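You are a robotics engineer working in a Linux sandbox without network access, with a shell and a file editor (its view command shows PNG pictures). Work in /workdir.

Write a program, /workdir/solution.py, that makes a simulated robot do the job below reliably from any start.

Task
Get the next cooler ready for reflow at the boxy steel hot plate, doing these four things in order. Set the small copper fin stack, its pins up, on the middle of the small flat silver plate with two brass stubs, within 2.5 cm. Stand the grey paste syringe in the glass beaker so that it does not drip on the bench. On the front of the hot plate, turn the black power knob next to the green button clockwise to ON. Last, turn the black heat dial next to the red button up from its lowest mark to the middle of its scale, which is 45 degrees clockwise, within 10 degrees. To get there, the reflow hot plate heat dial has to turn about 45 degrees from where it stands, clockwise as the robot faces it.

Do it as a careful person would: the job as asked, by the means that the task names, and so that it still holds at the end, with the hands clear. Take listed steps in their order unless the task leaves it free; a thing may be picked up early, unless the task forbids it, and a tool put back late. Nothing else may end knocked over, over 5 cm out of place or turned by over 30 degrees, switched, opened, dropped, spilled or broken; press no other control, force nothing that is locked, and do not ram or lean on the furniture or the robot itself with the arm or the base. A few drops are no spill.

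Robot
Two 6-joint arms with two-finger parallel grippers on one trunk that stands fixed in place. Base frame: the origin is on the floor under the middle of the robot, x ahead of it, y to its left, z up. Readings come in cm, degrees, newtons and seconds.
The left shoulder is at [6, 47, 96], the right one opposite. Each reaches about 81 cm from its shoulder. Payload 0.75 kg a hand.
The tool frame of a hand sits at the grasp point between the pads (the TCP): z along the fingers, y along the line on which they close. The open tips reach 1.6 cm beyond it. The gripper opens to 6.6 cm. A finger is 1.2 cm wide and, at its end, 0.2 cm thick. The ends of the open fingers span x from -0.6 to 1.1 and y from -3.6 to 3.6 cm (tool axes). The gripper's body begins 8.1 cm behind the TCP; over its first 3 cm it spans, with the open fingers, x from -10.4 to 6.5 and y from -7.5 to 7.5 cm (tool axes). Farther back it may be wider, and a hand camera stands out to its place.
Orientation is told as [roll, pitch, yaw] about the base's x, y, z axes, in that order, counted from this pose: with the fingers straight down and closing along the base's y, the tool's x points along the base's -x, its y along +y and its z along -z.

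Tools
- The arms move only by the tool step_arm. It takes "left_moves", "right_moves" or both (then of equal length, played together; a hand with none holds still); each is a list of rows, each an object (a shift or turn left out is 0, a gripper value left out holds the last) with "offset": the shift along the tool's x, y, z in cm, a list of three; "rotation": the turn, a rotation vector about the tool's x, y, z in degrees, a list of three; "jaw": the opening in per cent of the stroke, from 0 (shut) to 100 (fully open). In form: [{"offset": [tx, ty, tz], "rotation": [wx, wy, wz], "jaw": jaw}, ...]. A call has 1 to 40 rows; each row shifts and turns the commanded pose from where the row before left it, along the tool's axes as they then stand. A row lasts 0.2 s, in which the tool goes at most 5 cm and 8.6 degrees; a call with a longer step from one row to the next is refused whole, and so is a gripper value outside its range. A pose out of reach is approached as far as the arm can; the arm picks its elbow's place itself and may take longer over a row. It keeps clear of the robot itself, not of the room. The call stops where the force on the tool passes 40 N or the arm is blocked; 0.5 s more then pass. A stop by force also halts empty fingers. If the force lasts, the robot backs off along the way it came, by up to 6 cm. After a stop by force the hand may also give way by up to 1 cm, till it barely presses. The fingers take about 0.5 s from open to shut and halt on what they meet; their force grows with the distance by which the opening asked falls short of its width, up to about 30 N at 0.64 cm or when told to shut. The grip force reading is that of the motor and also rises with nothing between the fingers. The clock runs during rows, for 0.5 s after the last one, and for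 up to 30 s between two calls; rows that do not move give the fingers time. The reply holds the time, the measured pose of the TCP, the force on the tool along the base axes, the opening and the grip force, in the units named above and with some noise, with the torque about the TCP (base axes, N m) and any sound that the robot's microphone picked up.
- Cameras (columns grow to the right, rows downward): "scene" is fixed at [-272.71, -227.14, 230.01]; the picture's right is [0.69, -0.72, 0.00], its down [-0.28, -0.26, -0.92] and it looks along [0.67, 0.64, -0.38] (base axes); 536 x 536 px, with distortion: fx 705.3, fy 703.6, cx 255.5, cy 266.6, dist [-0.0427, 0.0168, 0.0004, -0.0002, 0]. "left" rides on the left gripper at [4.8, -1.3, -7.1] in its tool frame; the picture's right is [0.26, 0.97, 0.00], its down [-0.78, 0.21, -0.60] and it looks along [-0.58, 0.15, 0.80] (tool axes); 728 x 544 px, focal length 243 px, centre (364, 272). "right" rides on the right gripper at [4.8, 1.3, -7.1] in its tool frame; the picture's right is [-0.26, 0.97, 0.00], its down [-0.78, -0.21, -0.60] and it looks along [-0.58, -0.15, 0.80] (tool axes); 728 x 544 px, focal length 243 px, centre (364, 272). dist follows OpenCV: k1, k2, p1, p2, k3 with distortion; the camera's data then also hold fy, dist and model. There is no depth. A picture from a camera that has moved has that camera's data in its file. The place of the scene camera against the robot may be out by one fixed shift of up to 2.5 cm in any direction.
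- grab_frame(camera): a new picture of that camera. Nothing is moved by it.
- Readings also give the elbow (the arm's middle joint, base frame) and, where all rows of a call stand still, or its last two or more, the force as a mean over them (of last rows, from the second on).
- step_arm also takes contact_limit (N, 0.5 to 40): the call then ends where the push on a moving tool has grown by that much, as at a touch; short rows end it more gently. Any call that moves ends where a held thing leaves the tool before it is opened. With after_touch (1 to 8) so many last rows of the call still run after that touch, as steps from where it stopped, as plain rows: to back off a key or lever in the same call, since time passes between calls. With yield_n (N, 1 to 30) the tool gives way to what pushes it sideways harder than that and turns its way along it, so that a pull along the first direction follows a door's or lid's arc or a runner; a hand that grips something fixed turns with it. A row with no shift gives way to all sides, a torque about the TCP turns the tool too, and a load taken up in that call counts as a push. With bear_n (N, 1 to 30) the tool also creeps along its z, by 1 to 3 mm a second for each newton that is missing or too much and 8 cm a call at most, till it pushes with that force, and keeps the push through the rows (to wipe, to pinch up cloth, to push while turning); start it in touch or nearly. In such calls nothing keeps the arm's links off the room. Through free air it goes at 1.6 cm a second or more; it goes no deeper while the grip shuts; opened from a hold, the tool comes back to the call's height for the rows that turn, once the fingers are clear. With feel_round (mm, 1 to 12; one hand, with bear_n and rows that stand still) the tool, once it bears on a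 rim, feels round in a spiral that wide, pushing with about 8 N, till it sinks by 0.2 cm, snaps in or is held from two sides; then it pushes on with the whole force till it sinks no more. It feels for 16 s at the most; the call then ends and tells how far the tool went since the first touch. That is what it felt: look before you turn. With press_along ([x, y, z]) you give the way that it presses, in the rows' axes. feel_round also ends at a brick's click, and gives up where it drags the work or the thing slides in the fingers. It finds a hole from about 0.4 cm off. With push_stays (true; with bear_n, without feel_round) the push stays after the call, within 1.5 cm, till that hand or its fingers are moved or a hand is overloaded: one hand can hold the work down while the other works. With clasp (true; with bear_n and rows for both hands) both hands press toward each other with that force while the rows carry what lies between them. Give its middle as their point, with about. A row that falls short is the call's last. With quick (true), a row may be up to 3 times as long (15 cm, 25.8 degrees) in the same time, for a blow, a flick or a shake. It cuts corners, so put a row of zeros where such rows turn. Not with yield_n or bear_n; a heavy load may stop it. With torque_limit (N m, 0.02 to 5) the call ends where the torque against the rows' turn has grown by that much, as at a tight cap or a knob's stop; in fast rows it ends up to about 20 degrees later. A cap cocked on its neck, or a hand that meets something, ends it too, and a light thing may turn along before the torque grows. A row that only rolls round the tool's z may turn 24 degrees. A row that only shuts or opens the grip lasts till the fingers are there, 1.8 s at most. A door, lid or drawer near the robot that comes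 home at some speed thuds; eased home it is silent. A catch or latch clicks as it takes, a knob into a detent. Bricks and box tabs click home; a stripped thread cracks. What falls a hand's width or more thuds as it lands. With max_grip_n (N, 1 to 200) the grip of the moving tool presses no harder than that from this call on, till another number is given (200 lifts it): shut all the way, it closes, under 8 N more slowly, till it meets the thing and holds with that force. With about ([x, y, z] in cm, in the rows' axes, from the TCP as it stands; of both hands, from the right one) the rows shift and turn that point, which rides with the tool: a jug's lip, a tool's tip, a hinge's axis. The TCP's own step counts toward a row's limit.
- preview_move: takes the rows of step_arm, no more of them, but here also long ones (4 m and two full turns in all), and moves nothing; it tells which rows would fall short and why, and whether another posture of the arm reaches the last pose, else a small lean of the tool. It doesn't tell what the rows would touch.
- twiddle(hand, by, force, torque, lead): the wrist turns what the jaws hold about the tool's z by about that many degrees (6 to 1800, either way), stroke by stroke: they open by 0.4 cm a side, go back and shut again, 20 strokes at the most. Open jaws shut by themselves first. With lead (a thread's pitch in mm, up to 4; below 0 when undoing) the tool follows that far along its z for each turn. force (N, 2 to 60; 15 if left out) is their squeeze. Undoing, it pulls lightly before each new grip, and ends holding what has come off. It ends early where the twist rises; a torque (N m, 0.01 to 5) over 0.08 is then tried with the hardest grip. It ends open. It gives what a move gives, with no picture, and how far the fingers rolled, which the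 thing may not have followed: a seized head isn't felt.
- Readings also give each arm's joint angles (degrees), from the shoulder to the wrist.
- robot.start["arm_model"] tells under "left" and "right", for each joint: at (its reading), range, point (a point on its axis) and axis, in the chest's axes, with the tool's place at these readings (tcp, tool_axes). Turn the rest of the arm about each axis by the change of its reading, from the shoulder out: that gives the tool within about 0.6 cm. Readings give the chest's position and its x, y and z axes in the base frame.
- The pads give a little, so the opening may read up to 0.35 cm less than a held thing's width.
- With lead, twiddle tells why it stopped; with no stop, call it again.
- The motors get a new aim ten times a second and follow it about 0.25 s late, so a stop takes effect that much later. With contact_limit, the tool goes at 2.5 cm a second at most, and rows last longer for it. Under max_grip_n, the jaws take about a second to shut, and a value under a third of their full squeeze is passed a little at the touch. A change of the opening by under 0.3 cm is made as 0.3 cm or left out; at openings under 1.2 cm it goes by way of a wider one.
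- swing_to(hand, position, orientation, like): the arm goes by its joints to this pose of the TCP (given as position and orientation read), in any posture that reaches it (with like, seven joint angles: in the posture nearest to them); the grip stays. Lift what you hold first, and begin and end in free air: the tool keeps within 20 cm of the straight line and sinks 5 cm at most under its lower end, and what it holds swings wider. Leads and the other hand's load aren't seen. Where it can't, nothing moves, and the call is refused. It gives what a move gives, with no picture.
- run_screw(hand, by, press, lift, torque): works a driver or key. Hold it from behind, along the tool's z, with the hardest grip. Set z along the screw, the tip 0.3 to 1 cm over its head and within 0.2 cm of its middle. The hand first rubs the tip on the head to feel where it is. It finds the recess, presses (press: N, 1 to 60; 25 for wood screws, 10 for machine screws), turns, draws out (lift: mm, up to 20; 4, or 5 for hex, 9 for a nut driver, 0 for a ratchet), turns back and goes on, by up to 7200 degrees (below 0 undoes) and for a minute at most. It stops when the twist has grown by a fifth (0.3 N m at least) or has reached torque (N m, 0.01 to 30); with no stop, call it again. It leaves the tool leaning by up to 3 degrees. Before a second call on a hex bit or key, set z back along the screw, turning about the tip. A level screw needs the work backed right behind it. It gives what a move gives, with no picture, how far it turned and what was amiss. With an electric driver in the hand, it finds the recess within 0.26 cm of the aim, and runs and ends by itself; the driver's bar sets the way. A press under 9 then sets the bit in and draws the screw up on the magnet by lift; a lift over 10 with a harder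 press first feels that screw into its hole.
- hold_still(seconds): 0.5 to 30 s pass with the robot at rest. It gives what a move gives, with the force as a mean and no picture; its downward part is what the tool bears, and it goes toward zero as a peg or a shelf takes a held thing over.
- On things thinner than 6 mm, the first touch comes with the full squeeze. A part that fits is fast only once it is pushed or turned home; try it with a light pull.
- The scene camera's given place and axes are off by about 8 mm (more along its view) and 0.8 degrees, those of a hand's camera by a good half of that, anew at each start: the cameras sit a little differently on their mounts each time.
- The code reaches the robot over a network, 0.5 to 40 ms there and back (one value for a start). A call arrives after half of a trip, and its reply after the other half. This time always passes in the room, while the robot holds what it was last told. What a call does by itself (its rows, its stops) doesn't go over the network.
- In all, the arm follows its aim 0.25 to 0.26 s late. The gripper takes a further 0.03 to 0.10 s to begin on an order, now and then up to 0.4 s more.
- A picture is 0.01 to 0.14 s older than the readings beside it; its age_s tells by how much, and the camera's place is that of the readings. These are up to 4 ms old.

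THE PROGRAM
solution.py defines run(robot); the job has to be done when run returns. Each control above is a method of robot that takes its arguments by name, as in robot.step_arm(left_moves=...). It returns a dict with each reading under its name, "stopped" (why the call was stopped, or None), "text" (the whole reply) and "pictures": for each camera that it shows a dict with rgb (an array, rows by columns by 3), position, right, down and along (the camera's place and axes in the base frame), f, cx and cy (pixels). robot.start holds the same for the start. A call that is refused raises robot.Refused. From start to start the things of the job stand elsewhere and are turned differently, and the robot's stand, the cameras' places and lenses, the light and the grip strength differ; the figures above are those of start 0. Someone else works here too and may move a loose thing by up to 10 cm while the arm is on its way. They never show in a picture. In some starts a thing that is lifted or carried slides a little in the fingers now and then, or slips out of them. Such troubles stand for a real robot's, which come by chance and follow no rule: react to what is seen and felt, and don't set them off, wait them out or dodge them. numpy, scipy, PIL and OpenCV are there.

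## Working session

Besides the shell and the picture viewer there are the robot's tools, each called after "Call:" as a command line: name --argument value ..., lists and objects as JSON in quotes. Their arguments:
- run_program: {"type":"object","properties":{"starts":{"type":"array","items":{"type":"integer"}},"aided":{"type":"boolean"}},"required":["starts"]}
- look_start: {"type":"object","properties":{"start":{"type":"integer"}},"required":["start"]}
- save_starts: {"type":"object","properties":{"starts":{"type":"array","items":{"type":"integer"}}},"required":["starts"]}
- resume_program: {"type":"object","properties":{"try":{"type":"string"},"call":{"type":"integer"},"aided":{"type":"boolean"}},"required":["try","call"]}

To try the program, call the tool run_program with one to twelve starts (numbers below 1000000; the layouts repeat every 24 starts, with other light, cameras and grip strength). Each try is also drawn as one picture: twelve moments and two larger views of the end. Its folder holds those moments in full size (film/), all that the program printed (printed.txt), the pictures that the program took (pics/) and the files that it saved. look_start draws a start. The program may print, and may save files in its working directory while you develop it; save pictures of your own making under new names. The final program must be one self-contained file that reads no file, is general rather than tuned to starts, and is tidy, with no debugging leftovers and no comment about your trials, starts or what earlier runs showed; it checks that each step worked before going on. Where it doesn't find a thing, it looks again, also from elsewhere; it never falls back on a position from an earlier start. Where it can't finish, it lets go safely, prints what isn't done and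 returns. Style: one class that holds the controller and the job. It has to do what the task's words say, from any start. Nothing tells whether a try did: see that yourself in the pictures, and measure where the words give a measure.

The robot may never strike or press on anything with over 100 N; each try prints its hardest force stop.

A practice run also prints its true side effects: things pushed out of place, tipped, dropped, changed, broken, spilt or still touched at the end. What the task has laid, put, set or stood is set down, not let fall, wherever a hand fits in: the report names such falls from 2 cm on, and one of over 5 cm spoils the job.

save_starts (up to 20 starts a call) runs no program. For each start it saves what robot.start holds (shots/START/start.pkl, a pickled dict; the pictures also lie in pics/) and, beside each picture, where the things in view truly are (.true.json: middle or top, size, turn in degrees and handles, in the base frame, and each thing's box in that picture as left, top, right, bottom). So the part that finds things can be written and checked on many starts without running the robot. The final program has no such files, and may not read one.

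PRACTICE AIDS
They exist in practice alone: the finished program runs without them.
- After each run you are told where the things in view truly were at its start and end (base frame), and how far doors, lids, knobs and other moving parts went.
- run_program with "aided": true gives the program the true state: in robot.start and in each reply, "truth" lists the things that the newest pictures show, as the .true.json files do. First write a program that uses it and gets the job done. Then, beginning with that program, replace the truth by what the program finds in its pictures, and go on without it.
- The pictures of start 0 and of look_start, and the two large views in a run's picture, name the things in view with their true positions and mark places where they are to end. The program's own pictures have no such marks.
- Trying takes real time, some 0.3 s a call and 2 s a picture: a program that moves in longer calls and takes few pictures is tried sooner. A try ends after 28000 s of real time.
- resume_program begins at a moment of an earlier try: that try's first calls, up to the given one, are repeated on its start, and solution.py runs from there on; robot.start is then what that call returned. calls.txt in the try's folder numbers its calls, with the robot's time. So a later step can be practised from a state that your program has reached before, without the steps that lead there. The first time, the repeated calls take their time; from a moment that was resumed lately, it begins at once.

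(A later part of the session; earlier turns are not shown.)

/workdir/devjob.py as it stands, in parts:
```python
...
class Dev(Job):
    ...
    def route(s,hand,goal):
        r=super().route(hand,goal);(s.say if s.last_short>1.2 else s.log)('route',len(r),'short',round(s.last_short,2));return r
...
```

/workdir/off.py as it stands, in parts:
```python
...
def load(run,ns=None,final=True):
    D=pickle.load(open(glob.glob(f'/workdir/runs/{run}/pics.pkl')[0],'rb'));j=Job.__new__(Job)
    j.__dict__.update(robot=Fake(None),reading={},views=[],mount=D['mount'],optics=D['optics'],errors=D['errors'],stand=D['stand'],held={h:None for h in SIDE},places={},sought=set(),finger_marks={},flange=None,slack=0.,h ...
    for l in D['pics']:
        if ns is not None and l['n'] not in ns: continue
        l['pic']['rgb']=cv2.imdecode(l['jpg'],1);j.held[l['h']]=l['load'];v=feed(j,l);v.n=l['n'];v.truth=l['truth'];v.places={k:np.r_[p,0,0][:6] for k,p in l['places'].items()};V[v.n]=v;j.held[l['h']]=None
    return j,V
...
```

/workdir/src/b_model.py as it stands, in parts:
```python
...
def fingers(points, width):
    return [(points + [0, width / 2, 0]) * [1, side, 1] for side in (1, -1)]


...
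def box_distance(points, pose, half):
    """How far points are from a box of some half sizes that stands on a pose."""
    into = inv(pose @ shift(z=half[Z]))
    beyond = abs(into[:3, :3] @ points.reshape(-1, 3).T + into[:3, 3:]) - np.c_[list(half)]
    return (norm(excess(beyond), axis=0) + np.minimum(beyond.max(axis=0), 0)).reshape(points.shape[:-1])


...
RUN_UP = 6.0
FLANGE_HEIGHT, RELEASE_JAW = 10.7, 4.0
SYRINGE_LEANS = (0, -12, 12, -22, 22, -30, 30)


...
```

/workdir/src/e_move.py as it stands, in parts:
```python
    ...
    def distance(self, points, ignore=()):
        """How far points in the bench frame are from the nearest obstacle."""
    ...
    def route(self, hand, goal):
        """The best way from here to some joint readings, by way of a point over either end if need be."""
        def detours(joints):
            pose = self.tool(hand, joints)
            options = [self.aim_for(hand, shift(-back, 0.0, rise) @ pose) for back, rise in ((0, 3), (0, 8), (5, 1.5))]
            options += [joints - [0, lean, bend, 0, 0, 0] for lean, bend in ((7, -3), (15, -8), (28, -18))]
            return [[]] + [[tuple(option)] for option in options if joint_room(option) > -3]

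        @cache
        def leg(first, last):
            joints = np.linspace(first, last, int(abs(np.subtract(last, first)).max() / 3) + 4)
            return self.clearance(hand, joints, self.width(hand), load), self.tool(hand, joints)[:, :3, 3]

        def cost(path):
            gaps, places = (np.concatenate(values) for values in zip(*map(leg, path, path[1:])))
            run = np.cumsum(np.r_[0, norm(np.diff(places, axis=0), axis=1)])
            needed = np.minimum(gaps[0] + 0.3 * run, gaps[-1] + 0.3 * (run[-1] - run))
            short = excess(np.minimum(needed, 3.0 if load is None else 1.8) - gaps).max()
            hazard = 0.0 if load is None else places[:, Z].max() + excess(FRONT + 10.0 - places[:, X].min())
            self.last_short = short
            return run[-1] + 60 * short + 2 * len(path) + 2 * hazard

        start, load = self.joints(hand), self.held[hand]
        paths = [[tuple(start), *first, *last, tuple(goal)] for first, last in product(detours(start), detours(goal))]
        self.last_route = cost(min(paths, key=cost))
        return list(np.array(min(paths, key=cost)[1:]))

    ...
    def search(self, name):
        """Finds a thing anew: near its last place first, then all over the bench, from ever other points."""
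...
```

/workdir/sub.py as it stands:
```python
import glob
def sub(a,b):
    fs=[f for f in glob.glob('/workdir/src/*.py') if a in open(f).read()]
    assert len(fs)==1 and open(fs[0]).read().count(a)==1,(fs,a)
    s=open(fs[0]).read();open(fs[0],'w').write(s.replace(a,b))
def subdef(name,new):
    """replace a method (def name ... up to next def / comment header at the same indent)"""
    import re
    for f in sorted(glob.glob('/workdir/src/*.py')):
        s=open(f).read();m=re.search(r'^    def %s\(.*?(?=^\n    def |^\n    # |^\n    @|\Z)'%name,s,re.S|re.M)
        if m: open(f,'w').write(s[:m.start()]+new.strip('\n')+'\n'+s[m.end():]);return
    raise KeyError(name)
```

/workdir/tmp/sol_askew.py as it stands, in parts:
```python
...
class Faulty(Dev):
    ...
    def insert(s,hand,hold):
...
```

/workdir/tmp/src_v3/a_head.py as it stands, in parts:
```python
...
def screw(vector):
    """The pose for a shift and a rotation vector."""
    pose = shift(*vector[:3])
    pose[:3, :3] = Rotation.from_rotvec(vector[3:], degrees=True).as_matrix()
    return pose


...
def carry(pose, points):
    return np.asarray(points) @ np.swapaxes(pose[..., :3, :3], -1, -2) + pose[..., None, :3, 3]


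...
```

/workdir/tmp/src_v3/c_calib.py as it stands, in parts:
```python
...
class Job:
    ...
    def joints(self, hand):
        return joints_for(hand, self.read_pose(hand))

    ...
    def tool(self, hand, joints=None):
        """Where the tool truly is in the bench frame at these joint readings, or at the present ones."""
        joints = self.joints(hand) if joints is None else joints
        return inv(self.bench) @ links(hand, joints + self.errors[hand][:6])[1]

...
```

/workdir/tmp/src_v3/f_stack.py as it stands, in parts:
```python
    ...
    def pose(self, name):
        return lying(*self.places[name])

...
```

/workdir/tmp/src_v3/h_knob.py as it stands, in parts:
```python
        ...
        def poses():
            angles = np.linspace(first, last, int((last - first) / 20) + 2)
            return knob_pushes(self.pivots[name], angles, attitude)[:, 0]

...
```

Call:
run_program --starts '[17,20,23,36,28,29]' --aided true

```text
start 17: the program ran to its end; ended at 167 s after 94 calls; force stops 0; side effects: none; picture: runs/040_start17/film.png
truly, at the start (base frame, cm): pasted fin stack middle [54.5, -17.6, 86.1], turned 162.0 degrees; dull cold plate middle [46.9, 8.5, 85.7], turned 173.0 degrees; paste syringe middle [36.4, -18.6, 85.9], turned 49.0 degrees; glass beaker middle [40.0, -30.8, 89.7], turned 90.0 degrees; force stand middle [-143.1, -22.8, 97.5], turned -90.0 degrees; reflow hot plate power switch middle [61.8, -0.2, 89.8], turned to 0.0 degrees (shut 0.0, open 90.0); reflow hot plate heat dial middle [61.8, -20.8, 91.0], turned to 0.0 degrees (shut 0.0, open 90.0); new filter cartridge middle [50.0, 47.0, 87.0], turned -87.0 degrees; fume extractor filter door middle [68.2, 44.5, 100.6], turned to 0.0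 degrees (shut 0.0, open 110.0); reflow hot plate stop button middle [62.3, -13.4, 89.8], slid to -0.0 (shut 0.0, open 0.4); contact thermometer middle [47.5, -43.2, 86.2], turned 70.0 degrees; reflow hot plate start button middle [62.3, -7.8, 89.8], slid to -0.0 (shut 0.0, open 0.4)
truly, at the end (base frame, cm): pasted fin stack middle [54.5, -17.6, 86.1], turned 162.0 degrees; dull cold plate middle [46.9, 8.5, 85.7], turned 173.0 degrees; paste syringe middle [39.9, -30.5, 90.7], turned 81.0 degrees; glass beaker middle [40.0, -30.8, 89.7], turned 90.0 degrees; force stand middle [-143.1, -22.8, 97.5], turned -90.0 degrees; reflow hot plate power switch middle [61.8, -0.2, 89.8], turned to 0.0 degrees (shut 0.0, open 90.0); reflow hot plate heat dial middle [61.8, -20.8, 91.0], turned to 0.0 degrees (shut 0.0, open 90.0); contact thermometer middle [47.5, -43.2, 86.2], turned 70.0 degrees; new filter cartridge middle [50.0, 47.0, 87.0], turned -87.0 degrees; fume extractor filter door middle [68.2, 44.5, 100.6], turned to 0.0 degrees (shut 0.0, open 110.0)
truly, parts that move: reflow hot plate power switch turns from 0 (shut) to 90 (open) degrees: 0 at the start, 0 to 0 on the way, 0 at the end; reflow hot plate heat dial turns from 0 (shut) to 90 (open) degrees: 0 at the start, 0 to 0 on the way, 0 at the end; fume extractor filter door turns from 0 (shut) to 110 (open) degrees: 0 at the start, 0 to 0 on the way, 0 at the end; reflow hot plate stop button slides from 0 (shut) to 4 (open) mm: -0 at the start, -0 to -0 on the way, -0 at the end; reflow hot plate start button slides from 0 (shut) to 4 (open) mm: -0 at the start, -0 to -0 on the way, -0 at the end; soldering bench solder drawer slides from 0 (shut) to 384 (open) mm: 0 at the start, 0 to 0 on the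 way, 0 at the end
50 plan syringe right 253 None 4.7
70 hold flange True [-0.1 -0.   0.5 -1.2 14.5  0.3] 0.9 2.7 true [-21.3 -23.   16.6  98.   89. ] beaker [-22.9 -20.8  90. ]
71 in-hand jump syringe [ 0.2 -0.2  1.7] [ 0.2 -0.1  0.3] z 20.6
73 hold flange False [ 0.  -0.  -0.   0.5 -0.2  0.1] 0.9 0.0 true [-22.6 -20.9  16.8 119.   88. ] beaker [-22.9 -20.8  90. ]
93 flange [-22.1 -20.1  10.7] 0.63 true [-23.  -20.5   5.7  81.   90. ]
94 real 240 s, cpu 56, clock 167, 254 MB

start 20: the program ran to its end; ended at 219 s after 109 calls; force stops 0; side effects: none; picture: runs/040_start20/film.png
truly, at the start (base frame, cm): pasted fin stack middle [55.8, -3.5, 86.1], turned 108.0 degrees; dull cold plate middle [53.4, 12.0, 85.7], turned 129.0 degrees; paste syringe middle [41.4, 4.5, 85.9], turned -47.0 degrees; glass beaker middle [42.0, -13.7, 89.7], turned 81.0 degrees; force stand middle [-143.1, -12.8, 97.5], turned -90.0 degrees; reflow hot plate power switch middle [61.8, 9.8, 89.8], turned to 0.0 degrees (shut 0.0, open 90.0); reflow hot plate heat dial middle [61.8, -10.8, 91.0], turned to 0.0 degrees (shut 0.0, open 90.0); reflow hot plate start button middle [62.3, 2.3, 89.8], slid to -0.0 (shut 0.0, open 0.4); contact thermometer middle [47.5, -33.7, 86.2], turned 70.0 degrees; reflow hot plate stop button middle [62.4, -3.4, 89.8], slid to -0.0 (shut 0.0, open 0.4)
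truly, at the end (base frame, cm): pasted fin stack middle [55.8, -3.5, 86.1], turned 108.0 degrees; dull cold plate middle [53.4, 12.0, 85.7], turned 129.0 degrees; paste syringe middle [41.5, -12.9, 90.7], turned -56.0 degrees; glass beaker middle [42.0, -13.7, 89.7], turned 81.0 degrees; force stand middle [-143.1, -12.8, 97.5], turned -90.0 degrees; reflow hot plate power switch middle [61.8, 9.8, 89.8], turned to 0.0 degrees (shut 0.0, open 90.0); reflow hot plate heat dial middle [61.8, -10.8, 91.0], turned to 0.0 degrees (shut 0.0, open 90.0); contact thermometer middle [47.5, -33.7, 86.2], turned 70.0 degrees; new filter cartridge middle [50.0, 57.0, 87.0], turned -87.0 degrees; fume extractor filter door middle [68.2, 54.5, 100.6], turned to 0.0 degrees (shut 0.0, open 110.0)
truly, parts that move: reflow hot plate power switch turns from 0 (shut) to 90 (open) degrees: 0 at the start, 0 to 0 on the way, 0 at the end; reflow hot plate heat dial turns from 0 (shut) to 90 (open) degrees: 0 at the start, 0 to 0 on the way, 0 at the end; reflow hot plate start button slides from 0 (shut) to 4 (open) mm: -0 at the start, -0 to -0 on the way, -0 at the end; reflow hot plate stop button slides from 0 (shut) to 4 (open) mm: -0 at the start, -0 to -0 on the way, -0 at the end; fume extractor filter door turns from 0 (shut) to 110 (open) degrees: 0 at the start, 0 to 0 on the way, 0 at the end; soldering bench solder drawer slides from 0 (shut) to 384 (open) mm: 0 at the start, 0 to 0 on the way, 0 at the end
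50 plan syringe left 280 None 3.8
52 moved syringe [-21.5   4.5   0.9] [-21.4   1.9   0.9] hand P[-24.1   8.1   7.3]
53 moved syringe [-21.4   1.9   0.9] [-20.8  -5.1   0.9] hand P[-24.    7.9   7.3]
54 find syringe 1 None true [-20.8  -5.1   0.9 -51.    0. ] 0.29
61 plan syringe right 114 None 4.1
77 route 3 short 1.85
84 hold [ 0.8 15.   0.  -0.5] 3.1 2.7
108 flange [-21.9 -11.   10.7] 0.62 true [-21.4 -12.9   5.7 -56.   70. ]
109 real 291 s, cpu 72, clock 219, 267 MB

start 23: the program ran to its end; ended at 205 s after 111 calls; force stops 0; side effects: none; picture: runs/040_start23/film.png
truly, at the start (base frame, cm): pasted fin stack middle [50.1, -5.8, 86.1], turned 43.0 degrees; dull cold plate middle [55.1, 17.3, 85.7], turned -27.0 degrees; paste syringe middle [36.8, -2.9, 85.9], turned 36.0 degrees; glass beaker middle [40.0, -17.6, 89.7], turned 90.0 degrees; reflow hot plate power switch middle [61.8, 9.8, 89.8], turned to 0.0 degrees (shut 0.0, open 90.0); reflow hot plate heat dial middle [61.8, -10.8, 91.0], turned to 0.0 degrees (shut 0.0, open 90.0); contact thermometer middle [47.5, -30.0, 86.2], turned 70.0 degrees; reflow hot plate stop button middle [62.3, -3.4, 89.8], slid to -0.0 (shut 0.0, open 0.4); reflow hot plate start button middle [62.3, 2.2, 89.8], slid to -0.0 (shut 0.0, open 0.4)
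truly, at the end (base frame, cm): pasted fin stack middle [51.6, -8.6, 86.1], turned 23.0 degrees; dull cold plate middle [55.1, 17.3, 85.7], turned -27.0 degrees; paste syringe middle [40.8, -18.5, 90.8], turned 122.0 degrees; glass beaker middle [40.0, -17.6, 89.7], turned 90.0 degrees; reflow hot plate power switch middle [61.8, 9.8, 89.8], turned to 0.0 degrees (shut 0.0, open 90.0); reflow hot plate heat dial middle [61.8, -10.8, 91.0], turned to 0.0 degrees (shut 0.0, open 90.0); contact thermometer middle [47.5, -30.0, 86.2], turned 70.0 degrees; new filter cartridge middle [50.0, 57.0, 87.0], turned -87.0 degrees; fume extractor filter door middle [68.2, 54.5, 100.6], turned to 0.0 degrees (shut 0.0, open 110.0)
truly, parts that move: reflow hot plate power switch turns from 0 (shut) to 90 (open) degrees: 0 at the start, 0 to 0 on the way, 0 at the end; reflow hot plate heat dial turns from 0 (shut) to 90 (open) degrees: 0 at the start, 0 to 0 on the way, 0 at the end; reflow hot plate stop button slides from 0 (shut) to 4 (open) mm: -0 at the start, -0 to -0 on the way, -0 at the end; reflow hot plate start button slides from 0 (shut) to 4 (open) mm: -0 at the start, -0 to -0 on the way, -0 at the end; fume extractor filter door turns from 0 (shut) to 110 (open) degrees: 0 at the start, 0 to 0 on the way, 0 at the end; soldering bench solder drawer slides from 0 (shut) to 384 (open) mm: 0 at the start, 0 to 0 on the way, 0 at the end
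50 plan syringe right 280 None 3.7
52 moved syringe [-25.7  -2.7   0.9] [-19.6   1.2   0.9] hand P[-29.   -5.1   8.3]
60 plan syringe right 280 None 3.7
78 moved fin stack [-12.8  -5.8   1.1] [-11.3  -8.6   1.1] hand P[-17.  -22.7  19.8]
84 hold flange True [-0.3 -0.   0.5  0.6 10.  -0.1] 1.0 2.0 true [-23.8 -15.7  16.4  98.   91. ] beaker [-22.9 -17.6  90. ]
85 in-hand jump syringe [0.1 0.1 1. ] [ 0.2  0.1 -0. ] z 20.2
88 hold flange False [ 0.  -0.   0.  -0.7  0.   0. ] 0.9 0.0 true [-23.  -17.2  17.3 -51.   88. ] beaker [-22.9 -17.6  90. ]
110 flange [-21.5 -19.7  10.7] 0.65 true [-22.1 -18.5   5.8 122.  102. ]
111 real 286 s, cpu 68, clock 205, 254 MB

start 36: the program ran to its end; ended at 169 s after 99 calls; force stops 0; side effects: none; picture: runs/040_start36/film.png
truly, at the start (base frame, cm): pasted fin stack middle [49.8, -21.8, 86.1], turned -80.0 degrees; dull cold plate middle [51.4, 4.6, 85.7], turned -27.0 degrees; paste syringe middle [34.8, -10.9, 85.9], turned 63.0 degrees; glass beaker middle [31.6, -35.5, 89.7], turned -174.0 degrees; reflow hot plate power switch middle [56.8, 4.8, 89.8], turned to 0.0 degrees (shut 0.0, open 90.0); reflow hot plate heat dial middle [56.8, -15.8, 91.0], turned to 0.0 degrees (shut 0.0, open 90.0); contact thermometer middle [42.5, -38.2, 86.2], turned 70.0 degrees; reflow hot plate start button middle [57.3, -2.8, 89.8], slid to -0.0 (shut 0.0, open 0.4); reflow hot plate stop button middle [57.3, -8.4, 89.8], slid to -0.0 (shut 0.0, open 0.4)
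truly, at the end (base frame, cm): pasted fin stack middle [49.8, -21.8, 86.1], turned -80.0 degrees; dull cold plate middle [51.4, 4.6, 85.7], turned -27.0 degrees; paste syringe middle [31.7, -36.7, 90.8], turned 105.0 degrees; glass beaker middle [31.6, -35.5, 89.7], turned -174.0 degrees; reflow hot plate power switch middle [56.8, 4.8, 89.8], turned to 0.0 degrees (shut 0.0, open 90.0); reflow hot plate heat dial middle [56.8, -15.8, 91.0], turned to 0.0 degrees (shut 0.0, open 90.0); contact thermometer middle [42.5, -38.2, 86.2], turned 70.0 degrees; new filter cartridge middle [45.0, 52.0, 87.0], turned -87.0 degrees; fume extractor filter door middle [63.2, 49.5, 100.6], turned to 0.0 degrees (shut 0.0, open 110.0); fume extractor power switch middle [62.8, 56.0, 91.0], turned to 0.0 degrees (shut 0.0, open 90.0)
truly, parts that move: reflow hot plate power switch turns from 0 (shut) to 90 (open) degrees: 0 at the start, 0 to 0 on the way, 0 at the end; reflow hot plate heat dial turns from 0 (shut) to 90 (open) degrees: 0 at the start, 0 to 0 on the way, 0 at the end; reflow hot plate start button slides from 0 (shut) to 4 (open) mm: -0 at the start, -0 to -0 on the way, -0 at the end; reflow hot plate stop button slides from 0 (shut) to 4 (open) mm: -0 at the start, -0 to -0 on the way, -0 at the end; fume extractor filter door turns from 0 (shut) to 110 (open) degrees: 0 at the start, 0 to 0 on the way, 0 at the end; fume extractor power switch turns from 0 (shut) to 90 (open) degrees: 0 at the start, 0 to 0 on the way, 0 at the end; soldering bench solder drawer slides from 0 (shut) to 384 (open) mm: 0 at the start, 0 to 0 on the way, 0 at the end
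50 plan syringe right 280 None 3.7
66 in-hand jump syringe [ 0.4 -0.1  1.4] [0.5 0.1 2. ] z 19.5
72 hold flange True [-0.1 -0.1  0.9 -0.1 17.9 -0.3] 1.0 3.5 true [-27.3 -27.5  16.3 106.  100. ] beaker [ -26.3  -30.5 -174. ]
73 in-hand jump syringe [0.2 0.1 1.9] [0.  0.2 0.1] z 20.3
76 hold flange False [-0.1  0.   0.1 -0.2  0.6  0.2] 1.0 0.2 true [-26.3 -30.   16.9 -78.   89. ] beaker [ -26.3  -30.5 -174. ]
98 flange [-25.7 -32.9  10.7] 0.70 true [-26.2 -31.7   5.8 105.  103. ]
99 real 225 s, cpu 52, clock 169, 254 MB

start 28: the program ran to its end; ended at 337 s after 166 calls; force stops 0; side effects: none; picture: runs/040_start28/film.png
truly, at the start (base frame, cm): pasted fin stack middle [53.9, 0.1, 86.1], turned 15.0 degrees; dull cold plate middle [38.3, 13.7, 85.7], turned -132.0 degrees; paste syringe middle [37.4, -3.3, 85.9], turned -79.0 degrees; glass beaker middle [45.0, -9.6, 89.7], turned 90.0 degrees; reflow hot plate power switch middle [56.8, 14.8, 89.8], turned to 0.0 degrees (shut 0.0, open 90.0); reflow hot plate heat dial middle [56.8, -5.8, 91.0], turned to 0.0 degrees (shut 0.0, open 90.0); reflow hot plate start button middle [57.3, 7.2, 89.8], slid to -0.0 (shut 0.0, open 0.4); contact thermometer middle [42.5, -26.5, 86.2], turned 70.0 degrees; reflow hot plate stop button middle [57.3, 1.6, 89.8], slid to -0.0 (shut 0.0, open 0.4)
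truly, at the end (base frame, cm): pasted fin stack middle [53.9, 0.1, 86.1], turned 15.0 degrees; dull cold plate middle [38.3, 13.7, 85.7], turned -132.0 degrees; paste syringe middle [45.3, -9.9, 90.7], turned 108.0 degrees; glass beaker middle [45.0, -9.6, 89.7], turned 90.0 degrees; reflow hot plate power switch middle [56.8, 14.8, 89.8], turned to 0.0 degrees (shut 0.0, open 90.0); reflow hot plate heat dial middle [56.8, -5.8, 91.0], turned to 0.0 degrees (shut 0.0, open 90.0); contact thermometer middle [42.5, -26.5, 86.2], turned 70.0 degrees; new filter cartridge middle [45.0, 62.0, 87.0], turned -87.0 degrees; fume extractor filter door middle [63.2, 59.5, 100.6], turned to 0.0 degrees (shut 0.0, open 110.0)
truly, parts that move: reflow hot plate power switch turns from 0 (shut) to 90 (open) degrees: 0 at the start, 0 to 0 on the way, 0 at the end; reflow hot plate heat dial turns from 0 (shut) to 90 (open) degrees: 0 at the start, 0 to 0 on the way, 0 at the end; reflow hot plate start button slides from 0 (shut) to 4 (open) mm: -0 at the start, -0 to -0 on the way, -0 at the end; reflow hot plate stop button slides from 0 (shut) to 4 (open) mm: -0 at the start, -0 to -0 on the way, -0 at the end; fume extractor filter door turns from 0 (shut) to 110 (open) degrees: 0 at the start, 0 to 0 on the way, 0 at the end; soldering bench solder drawer slides from 0 (shut) to 384 (open) mm: 0 at the start, 0 to 0 on the way, 0 at the end
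50 plan syringe right 58 None 3.4
79 FAULT stood [-23.7 -17.7   5.3  29.   90. ]
79 SLIP syringe P[-23.5 -18.4   9.5]
The syringe has slipped from the right hand.
85 fell to [-23.7 -17.7   5.3  29.   90. ]
93 flange None 0.06 true [-23.7 -17.7   5.3  29.   90. ]
99 flange None 0.11 true [-23.7 -17.7   5.3  29.   90. ]
106 find syringe 2 None true [-23.7 -17.7   5.3  29.   90. ] 0.61
110 find syringe 3 None true [-23.7 -17.7   5.3  29.   90. ] 0.60
120 find syringe 3 [-24.8 -17.6  90.    5.3 -90.   90. ] true [-23.7 -17.7   5.3  29.   90. ] 0.76
120 plan syringe right 84 None 2.8
165 flange [-11.9 -14.2  10.7] 0.65 true [-12.6 -14.9   5.7 108.   90. ]
166 real 407 s, cpu 113, clock 337, 319 MB

start 29: the program ran to its end; ended at 325 s after 156 calls; force stops 0; side effects: none; picture: runs/040_start29/film.png
truly, at the start (base frame, cm): pasted fin stack middle [47.8, -6.9, 86.1], turned 97.0 degrees; dull cold plate middle [48.7, 16.9, 85.7], turned 161.0 degrees; paste syringe middle [34.7, 4.1, 85.9], turned -118.0 degrees; glass beaker middle [33.9, -8.7, 89.7], turned -59.0 degrees; reflow hot plate power switch middle [56.8, 4.8, 89.8], turned to 0.0 degrees (shut 0.0, open 90.0); reflow hot plate heat dial middle [56.8, -15.8, 91.0], turned to 0.0 degrees (shut 0.0, open 90.0); reflow hot plate stop button middle [57.3, -8.4, 89.8], slid to -0.0 (shut 0.0, open 0.4); reflow hot plate start button middle [57.3, -2.8, 89.8], slid to -0.0 (shut 0.0, open 0.4); contact thermometer middle [50.8, -28.6, 86.2], turned 70.0 degrees
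truly, at the end (base frame, cm): pasted fin stack middle [47.8, -6.9, 86.1], turned 97.0 degrees; dull cold plate middle [48.7, 16.9, 85.7], turned 161.0 degrees; paste syringe middle [33.9, -9.7, 90.7], turned 62.0 degrees; glass beaker middle [33.9, -8.8, 89.7], turned -59.0 degrees; reflow hot plate power switch middle [56.8, 4.8, 89.8], turned to 0.0 degrees (shut 0.0, open 90.0); reflow hot plate heat dial middle [56.8, -15.8, 91.0], turned to 0.0 degrees (shut 0.0, open 90.0); new filter cartridge middle [45.0, 52.0, 87.0], turned -87.0 degrees; fume extractor filter door middle [63.2, 49.5, 100.6], turned to 0.0 degrees (shut 0.0, open 110.0); contact thermometer middle [50.8, -28.6, 86.2], turned 70.0 degrees; fume extractor power switch middle [62.8, 56.0, 91.0], turned to 0.0 degrees (shut 0.0, open 90.0)
truly, parts that move: reflow hot plate power switch turns from 0 (shut) to 90 (open) degrees: 0 at the start, 0 to 0 on the way, 0 at the end; reflow hot plate heat dial turns from 0 (shut) to 90 (open) degrees: 0 at the start, 0 to 0 on the way, 0 at the end; reflow hot plate stop button slides from 0 (shut) to 4 (open) mm: -0 at the start, -0 to -0 on the way, -0 at the end; reflow hot plate start button slides from 0 (shut) to 4 (open) mm: -0 at the start, -0 to -0 on the way, -0 at the end; fume extractor filter door turns from 0 (shut) to 110 (open) degrees: 0 at the start, 0 to 0 on the way, 0 at the end; fume extractor power switch turns from 0 (shut) to 90 (open) degrees: 0 at the start, 0 to 0 on the way, 0 at the end; soldering bench solder drawer slides from 0 (shut) to 384 (open) mm: 0 at the start, 0 to 0 on the way, 0 at the end
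50 plan syringe left 84 None 2.8
82 FAULT stood [-21.    1.9   5.3   0.   90. ]
82 SLIP syringe P[-21.1   2.9   9.1]
The syringe has slipped from the left hand.
89 fell to [-21.    1.9   5.3   0.   90. ]
97 flange None 0.03 true [-21.    1.9   5.3   0.   90. ]
104 flange None 0.04 true [-21.    1.9   5.3   0.   90. ]
112 find syringe 2 [-21.8   2.   90.    5.3 -90.   90. ] true [-21.    1.9   5.3   0.   90. ] 0.80
112 plan syringe left 84 None 2.8
155 flange [-24.3  -6.1  10.7] 0.37 true [-24.   -4.7   5.7  62.   72. ]
156 real 361 s, cpu 87, clock 325, 289 MB
```

```bash
cd /workdir; awk '$1>=74 && $1<=79' runs/040_start23/log.txt | cut -c1-260; cat > tmp/r23.py <<'E'
exec(open('/workdir/off.py').read())
import re
j,V=load('040_start23');log=open('runs/040_start23/log.txt').read()
q=lambda n:np.array(re.search(rf'^{n} right .*? q \[([^]]*)\]',log,re.M).group(1).split(),float)
v=V[max(n for n in V if n<70)];j.places=dict(v.places);print(j.places);j.places.pop(SYRINGE,None)
a,b=q(77),q(78);j.joints=lambda h:a;j.reading['right_grip_width']=1.7
g=GRASPS[SYRINGE].poses[280];j.held['right']=carry(inv(g),THINGS[SYRINGE].skin)
path=[a,*j.route('right',b)];print(len(path),j.last_short)
real=carry(PADS@screw(np.array([0,0,.55,0,12,0.]))@inv(PADS),j.held['right'])
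for p,r in zip(path,path[1:]):
    Q=np.linspace(p,r,12)
    for x in Q:
        T=j.tool('right',x);d=lambda pts:box_distance(carry(T,pts),j.pose(STACK),BULK[STACK]).min()
        print(T[:3,3].round(1),'load %.1f real %.1f fingers %.1f body %.1f'%(d(j.held['right']),d(real),d(np.vstack(fingers(FINGER_SKIN,1.7))),d(BODY)))
E
python3 tmp/r23.py
```

```text
74 right 2 p [-22.24  -0.84   2.13] z [ 0.3   0.23 -0.92] q [55.7 35.6 76.6 -9.2 45.4 23.3] F [-7.2, -8.8, 1.4] M -0.25 w 1.67 33.0 t 150.5  S [-19.4   1.2   0.9  37.    0. ]
75 right 2 p [-22.24  -0.71   2.91] z [ 0.25  0.19 -0.95] q [55.3 37.3 70.9 -6.8 53.  20.9] F [-12.0, -17.1, -0.9] M 0.18 w 1.67 33.0 t 151.4  S [-19.4   1.3   1.5  37.    4. ] inhand [ 0.03 -0.09  1.1 ]
75    off [-0.08  0.03 -0.25] dq [ 0.2  0.   0.5 -0.3 -0.7  0.2]
76 right 2 p [-22.05  -0.62   4.01] z [ 0.2   0.14 -0.97] q [54.8 39.9 63.  -4.6 62.3 19.1] F [-13.5, -19.2, -2.6] M 0.18 w 1.67 32.8 t 152.4  S [-19.3   1.3   2.3  37.    8. ] inhand [ 0.05 -0.08  1.13]
76    off [ 0.03  0.03 -0.18] dq [ 0.   0.3 -0.2 -0.2  0.1  0.4]
77 right 2 p [-22.03  -0.56   4.87] z [ 0.14  0.1  -0.99] q [54.3 43.  55.1 -2.9 71.2 17.1] F [-15.6, -20.0, -2.8] M 0.19 w 1.67 32.8 t 153.3  S [-19.4   1.3   3.   37.   13. ] inhand [ 0.02 -0.09  1.04]
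77    off [-0.04 -0.   -0.36] dq [ 0.   0.3  0.1 -0.  -0.1 -0.2]
77 route 1 short 0.0
78 right 22 p [-17.02 -22.65  19.82] z [-0.23  0.13 -0.97] q [ 26.2  28.1  53.3  13.4 105.5  58.1] F [8.5, 4.7, -3.6] M 0.11 w 1.67 32.7 t 159.7  S [-15.2 -23.7  16.7 -30.   38. ] inhand [0.04 0.   1.12]
78 ## moved fin stack [-12.8  -5.8   1.1] [-11.3  -8.6   1.1] hand P[-17.  -22.7  19.8]
78    off [ 0.26  0.13 -0.21] dq [-0.   0.9 -1.1  0.1  0.4 -0. ]
79 right 1 p [-17.08 -22.7   19.86] z [-0.23  0.13 -0.96] q [ 26.1  28.1  53.4  13.4 105.6  58. ] F [6.5, 3.1, -4.1] M 0.07 w 1.67 33.0 t 160.4  S [-15.3 -23.7  16.8 -30.   38. ] inhand [0.11 0.03 1.07]
{'beaker': array([-22.88, -17.47,  -5.74,   0.  ,   0.  ,   0.  ]), 'cold plate': array([ -8.7 ,  17.73, 153.4 ,   0.  ,   0.  ,   0.  ]), 'fin stack': array([-12.84,  -5.73,  43.44,   0.  ,   0.  ,   0.  ]), 'syringe': array([-19.51,   1.31,  36.32,   0.  ,   0.  ,   0.  ])}
2 0.0
[-22.   -0.6   4.9] load 5.8 real 5.5 fingers 5.9 body 10.2
[-20.9  -2.5   6.2] load 3.6 real 2.9 fingers 4.4 body 11.4
[-19.9  -4.5   7.4] load 3.1 real 1.2 fingers 3.9 body 12.7
[-19.1  -6.6   8.8] load 4.0 real 2.2 fingers 5.0 body 14.0
[-18.4  -8.6  10.1] load 5.1 real 3.2 fingers 6.4 body 15.4
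[-17.8 -10.6  11.4] load 6.3 real 4.5 fingers 7.9 body 16.8
[-17.4 -12.6  12.8] load 7.8 real 6.0 fingers 9.5 body 18.2
[-17.1 -14.7  14.2] load 9.8 real 8.1 fingers 11.2 body 19.6
[-16.9 -16.7  15.6] load 12.1 real 10.5 fingers 13.1 body 20.9
[-16.8 -18.7  17. ] load 14.5 real 12.9 fingers 15.1 body 22.4
[-16.9 -20.7  18.4] load 16.9 real 15.5 fingers 17.3 body 23.9
[-17.  -22.6  19.8] load 19.4 real 18.0 fingers 19.6 body 25.7
```

```bash
cd /workdir; cat > tmp/e4.py <<'E'
import sys;sys.path.insert(0,'/workdir')
from sub import *
sub('''        start, load = self.joints(hand), self.held[hand]
''','''        start, load = self.joints(hand), self.held[hand]
        if load is not None and self.taken[0] == SYRINGE:
            load = np.vstack([load, load + DROOP * np.outer(abs(load[:, X]), [0.0, 0.0, 1.0])])
''')
sub('''FLANGE_HEIGHT, RELEASE_JAW = 10.7, 4.0
''','''FLANGE_HEIGHT, RELEASE_JAW = 10.7, 4.0
DROOP = 0.35  # how far the syringe may swing out of the fingers on the way, for each cm from them
''')
E
python3 tmp/e4.py; sed -i "s/^a,b=q(77),q(78);/j.taken=(SYRINGE,'right',280);a,b=q(77),q(78);/; s/np.linspace(p,r,12)/np.linspace(p,r,7)/" tmp/r23.py; python3 tmp/r23.py | tail -16
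cat > tmp/routes.py <<'E'
exec(open('/workdir/off.py').read())
import re
for d in sorted(glob.glob('runs/02[2-9]*/pics.pkl'))+sorted(glob.glob('runs/037*/pics.pkl')):
    run=d.split('/')[1];log=open(f'runs/{run}/log.txt').read()
    plans=[(int(a),h,int(i)) for a,h,i in re.findall(r'^(\d+) ## plan syringe (\w+) (\d+)',log,re.M)]
    holds=[int(a) for a in re.findall(r'^(\d+) (?:## )?hold ',log,re.M)]
    if not holds: continue
    n0,h,idx=[p for p in plans if p[0]<holds[0]][-1]
    j,V=load(run,[holds[0]]);j.places=dict(V[holds[0]].places);j.places.pop(SYRINGE,None)
    qs={int(a):np.array(b.split(),float) for a,b in re.findall(rf'^(\d+) {h} \d+ p .*? q \[([^]]*)\].*inhand',log,re.M) if n0<int(a)<holds[0]}
    rs=[int(a) for a in re.findall(r'^(\d+) (?:## )?route',log,re.M) if int(a) in qs];out=[]
    j.reading[h+'_grip_width']=1.7;j.held[h]=carry(inv(GRASPS[SYRINGE].poses[idx]),THINGS[SYRINGE].skin);j.taken=(SYRINGE,h,idx)
    real=j.held[h]+.35*np.outer(abs(j.held[h][:,0]),[0,0,1])
    for r,e in zip(rs,[*rs[1:],holds[0]]):
        a=qs[r];b=qs[max(n for n in qs if n<=e)];j.joints=lambda h:a
        for DROOP in(0,.35):
            p=[a,*j.route(h,b)];Q=np.vstack([np.linspace(x,y,25) for x,y in zip(p,p[1:])]);T=j.tool(h,Q)
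            out.append('%d z%.0f g%.1f%s'%(len(p)-1,T[:,2,3].max(),j.distance(carry(T,real),('bench',)).min(),' |' if DROOP else ' >'))
    print(run,*out)
E
python3 tmp/routes.py
```

```text
{'beaker': array([-22.88, -17.47,  -5.74,   0.  ,   0.  ,   0.  ]), 'cold plate': array([ -8.7 ,  17.73, 153.4 ,   0.  ,   0.  ,   0.  ]), 'fin stack': array([-12.84,  -5.73,  43.44,   0.  ,   0.  ,   0.  ]), 'syringe': array([-19.51,   1.31,  36.32,   0.  ,   0.  ,   0.  ])}
3 0.0
[-22.   -0.6   4.9] load 5.8 real 5.5 fingers 5.9 body 10.2
[-22.   -0.6   5.4] load 5.9 real 5.5 fingers 6.1 body 10.7
[-22.   -0.5   5.9] load 6.1 real 5.6 fingers 6.3 body 11.2
[-22.   -0.5   6.4] load 6.3 real 5.7 fingers 6.5 body 11.6
[-22.   -0.5   6.9] load 6.5 real 5.8 fingers 6.7 body 12.1
[-22.   -0.6   7.4] load 6.8 real 6.0 fingers 6.9 body 12.6
[-22.   -0.6   7.9] load 7.1 real 6.2 fingers 7.2 body 13.1
[-22.   -0.6   7.9] load 7.1 real 6.2 fingers 7.2 body 13.1
[-20.2  -4.3   9.7] load 5.4 real 3.6 fingers 6.2 body 15.0
[-18.7  -8.   11.6] load 6.8 real 4.9 fingers 7.9 body 16.9
[-17.7 -11.7  13.6] load 8.4 real 6.6 fingers 10.2 body 19.0
[-17.1 -15.4  15.6] load 11.4 real 9.7 fingers 12.8 body 21.0
[-16.9 -19.1  17.7] load 15.3 real 13.7 fingers 15.9 body 23.1
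[-17.  -22.6  19.8] load 19.4 real 18.0 fingers 19.6 body 25.7
022_start23 3 z28 g0.6 > 3 z28 g0.6 |
022_start26 3 z22 g0.5 > 3 z25 g0.8 |
022_start27 3 z24 g0.6 > 3 z22 g1.1 |
022_start29 3 z26 g0.5 > 3 z26 g0.5 |
022_start34 3 z22 g-0.4 > 3 z29 g0.5 |
022_start35 3 z26 g-0.5 > 3 z27 g0.7 |
022_start36 2 z28 g0.6 > 3 z28 g0.6 |
022_start37 3 z22 g-0.4 > 3 z27 g0.9 |
023_start38 3 z24 g-0.6 > 3 z29 g1.2 |
023_start40 3 z24 g-0.1 > 3 z26 g0.5 |
023_start41 3 z29 g-2.3 > 3 z22 g-0.0 |
023_start44 3 z23 g0.1 > 3 z23 g0.7 |
023_start46 3 z22 g1.0 > 3 z22 g1.0 |
024_start27 3 z29 g0.6 > 3 z29 g0.6 |
024_start30 3 z29 g1.1 > 3 z31 g1.1 |
024_start33 2 z22 g1.2 > 3 z22 g1.2 |
024_start36 3 z22 g-0.3 > 3 z29 g0.5 |
024_start39 3 z25 g-0.4 > 3 z29 g0.6 |
024_start42 3 z23 g-0.1 > 3 z28 g0.8 |
024_start45 3 z22 g1.1 > 3 z22 g1.1 |
024_start51 3 z29 g0.0 > 3 z29 g0.0 |
025_start24 3 z22 g-0.2 > 3 z29 g1.0 |
025_start47 3 z28 g0.6 > 3 z28 g0.6 |
025_start48 3 z24 g-0.3 > 3 z29 g1.5 |
025_start49 3 z22 g-1.1 > 3 z22 g-1.1 |
025_start50 3 z22 g0.5 > 3 z25 g0.8 |
025_start52 2 z21 g0.2 > 3 z23 g0.2 |
025_start53 3 z24 g0.5 > 3 z24 g0.5 |
025_start54 3 z24 g-0.3 > 3 z29 g1.2 |
029_start76 3 z22 g1.0 > 3 z22 g1.0 |
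029_start77 3 z24 g0.4 > 3 z24 g0.4 |
029_start82 3 z22 g-0.6 > 3 z29 g0.6 |
029_start90 2 z29 g-0.3 > 3 z29 g0.9 |
029_start94 2 z22 g0.5 > 3 z22 g0.5 |
029_start95 3 z28 g0.5 > 3 z28 g0.5 |
037_start137 3 z23 g-0.4 > 3 z28 g0.9 |
```

```bash
cd /workdir && ls && cat build.sh && grep -n "DROOP" -r src && wc -l src/*.py
```

```text
__pycache__
ana.py
build.sh
dev.py
devjob.py
fing.py
fit1.py
fit2.py
kin.py
lay.py
lg.sh
mc.py
meas.py
mont.py
off.py
pics
runs
sfm.py
sheet.py
shots
solution.py
src
start0
sub.py
summ.py
tmp
#!/bin/bash
# builds the self-contained solution.py from src/
cat /workdir/src/*.py | grep -v 'self\.last_' > /workdir/solution.py
python3 -m py_compile /workdir/solution.py && wc /workdir/solution.py
src/e_move.py:160:            load = np.vstack([load, load + DROOP * np.outer(abs(load[:, X]), [0.0, 0.0, 1.0])])
src/b_model.py:140:DROOP = 0.35  # how far the syringe may swing out of the fingers on the way, for each cm from them
  143 src/a_head.py
  220 src/b_model.py
  246 src/c_calib.py
  168 src/d_find.py
  293 src/e_move.py
  267 src/f_stack.py
  114 src/g_syringe.py
  143 src/h_knob.py
 1594 total
```

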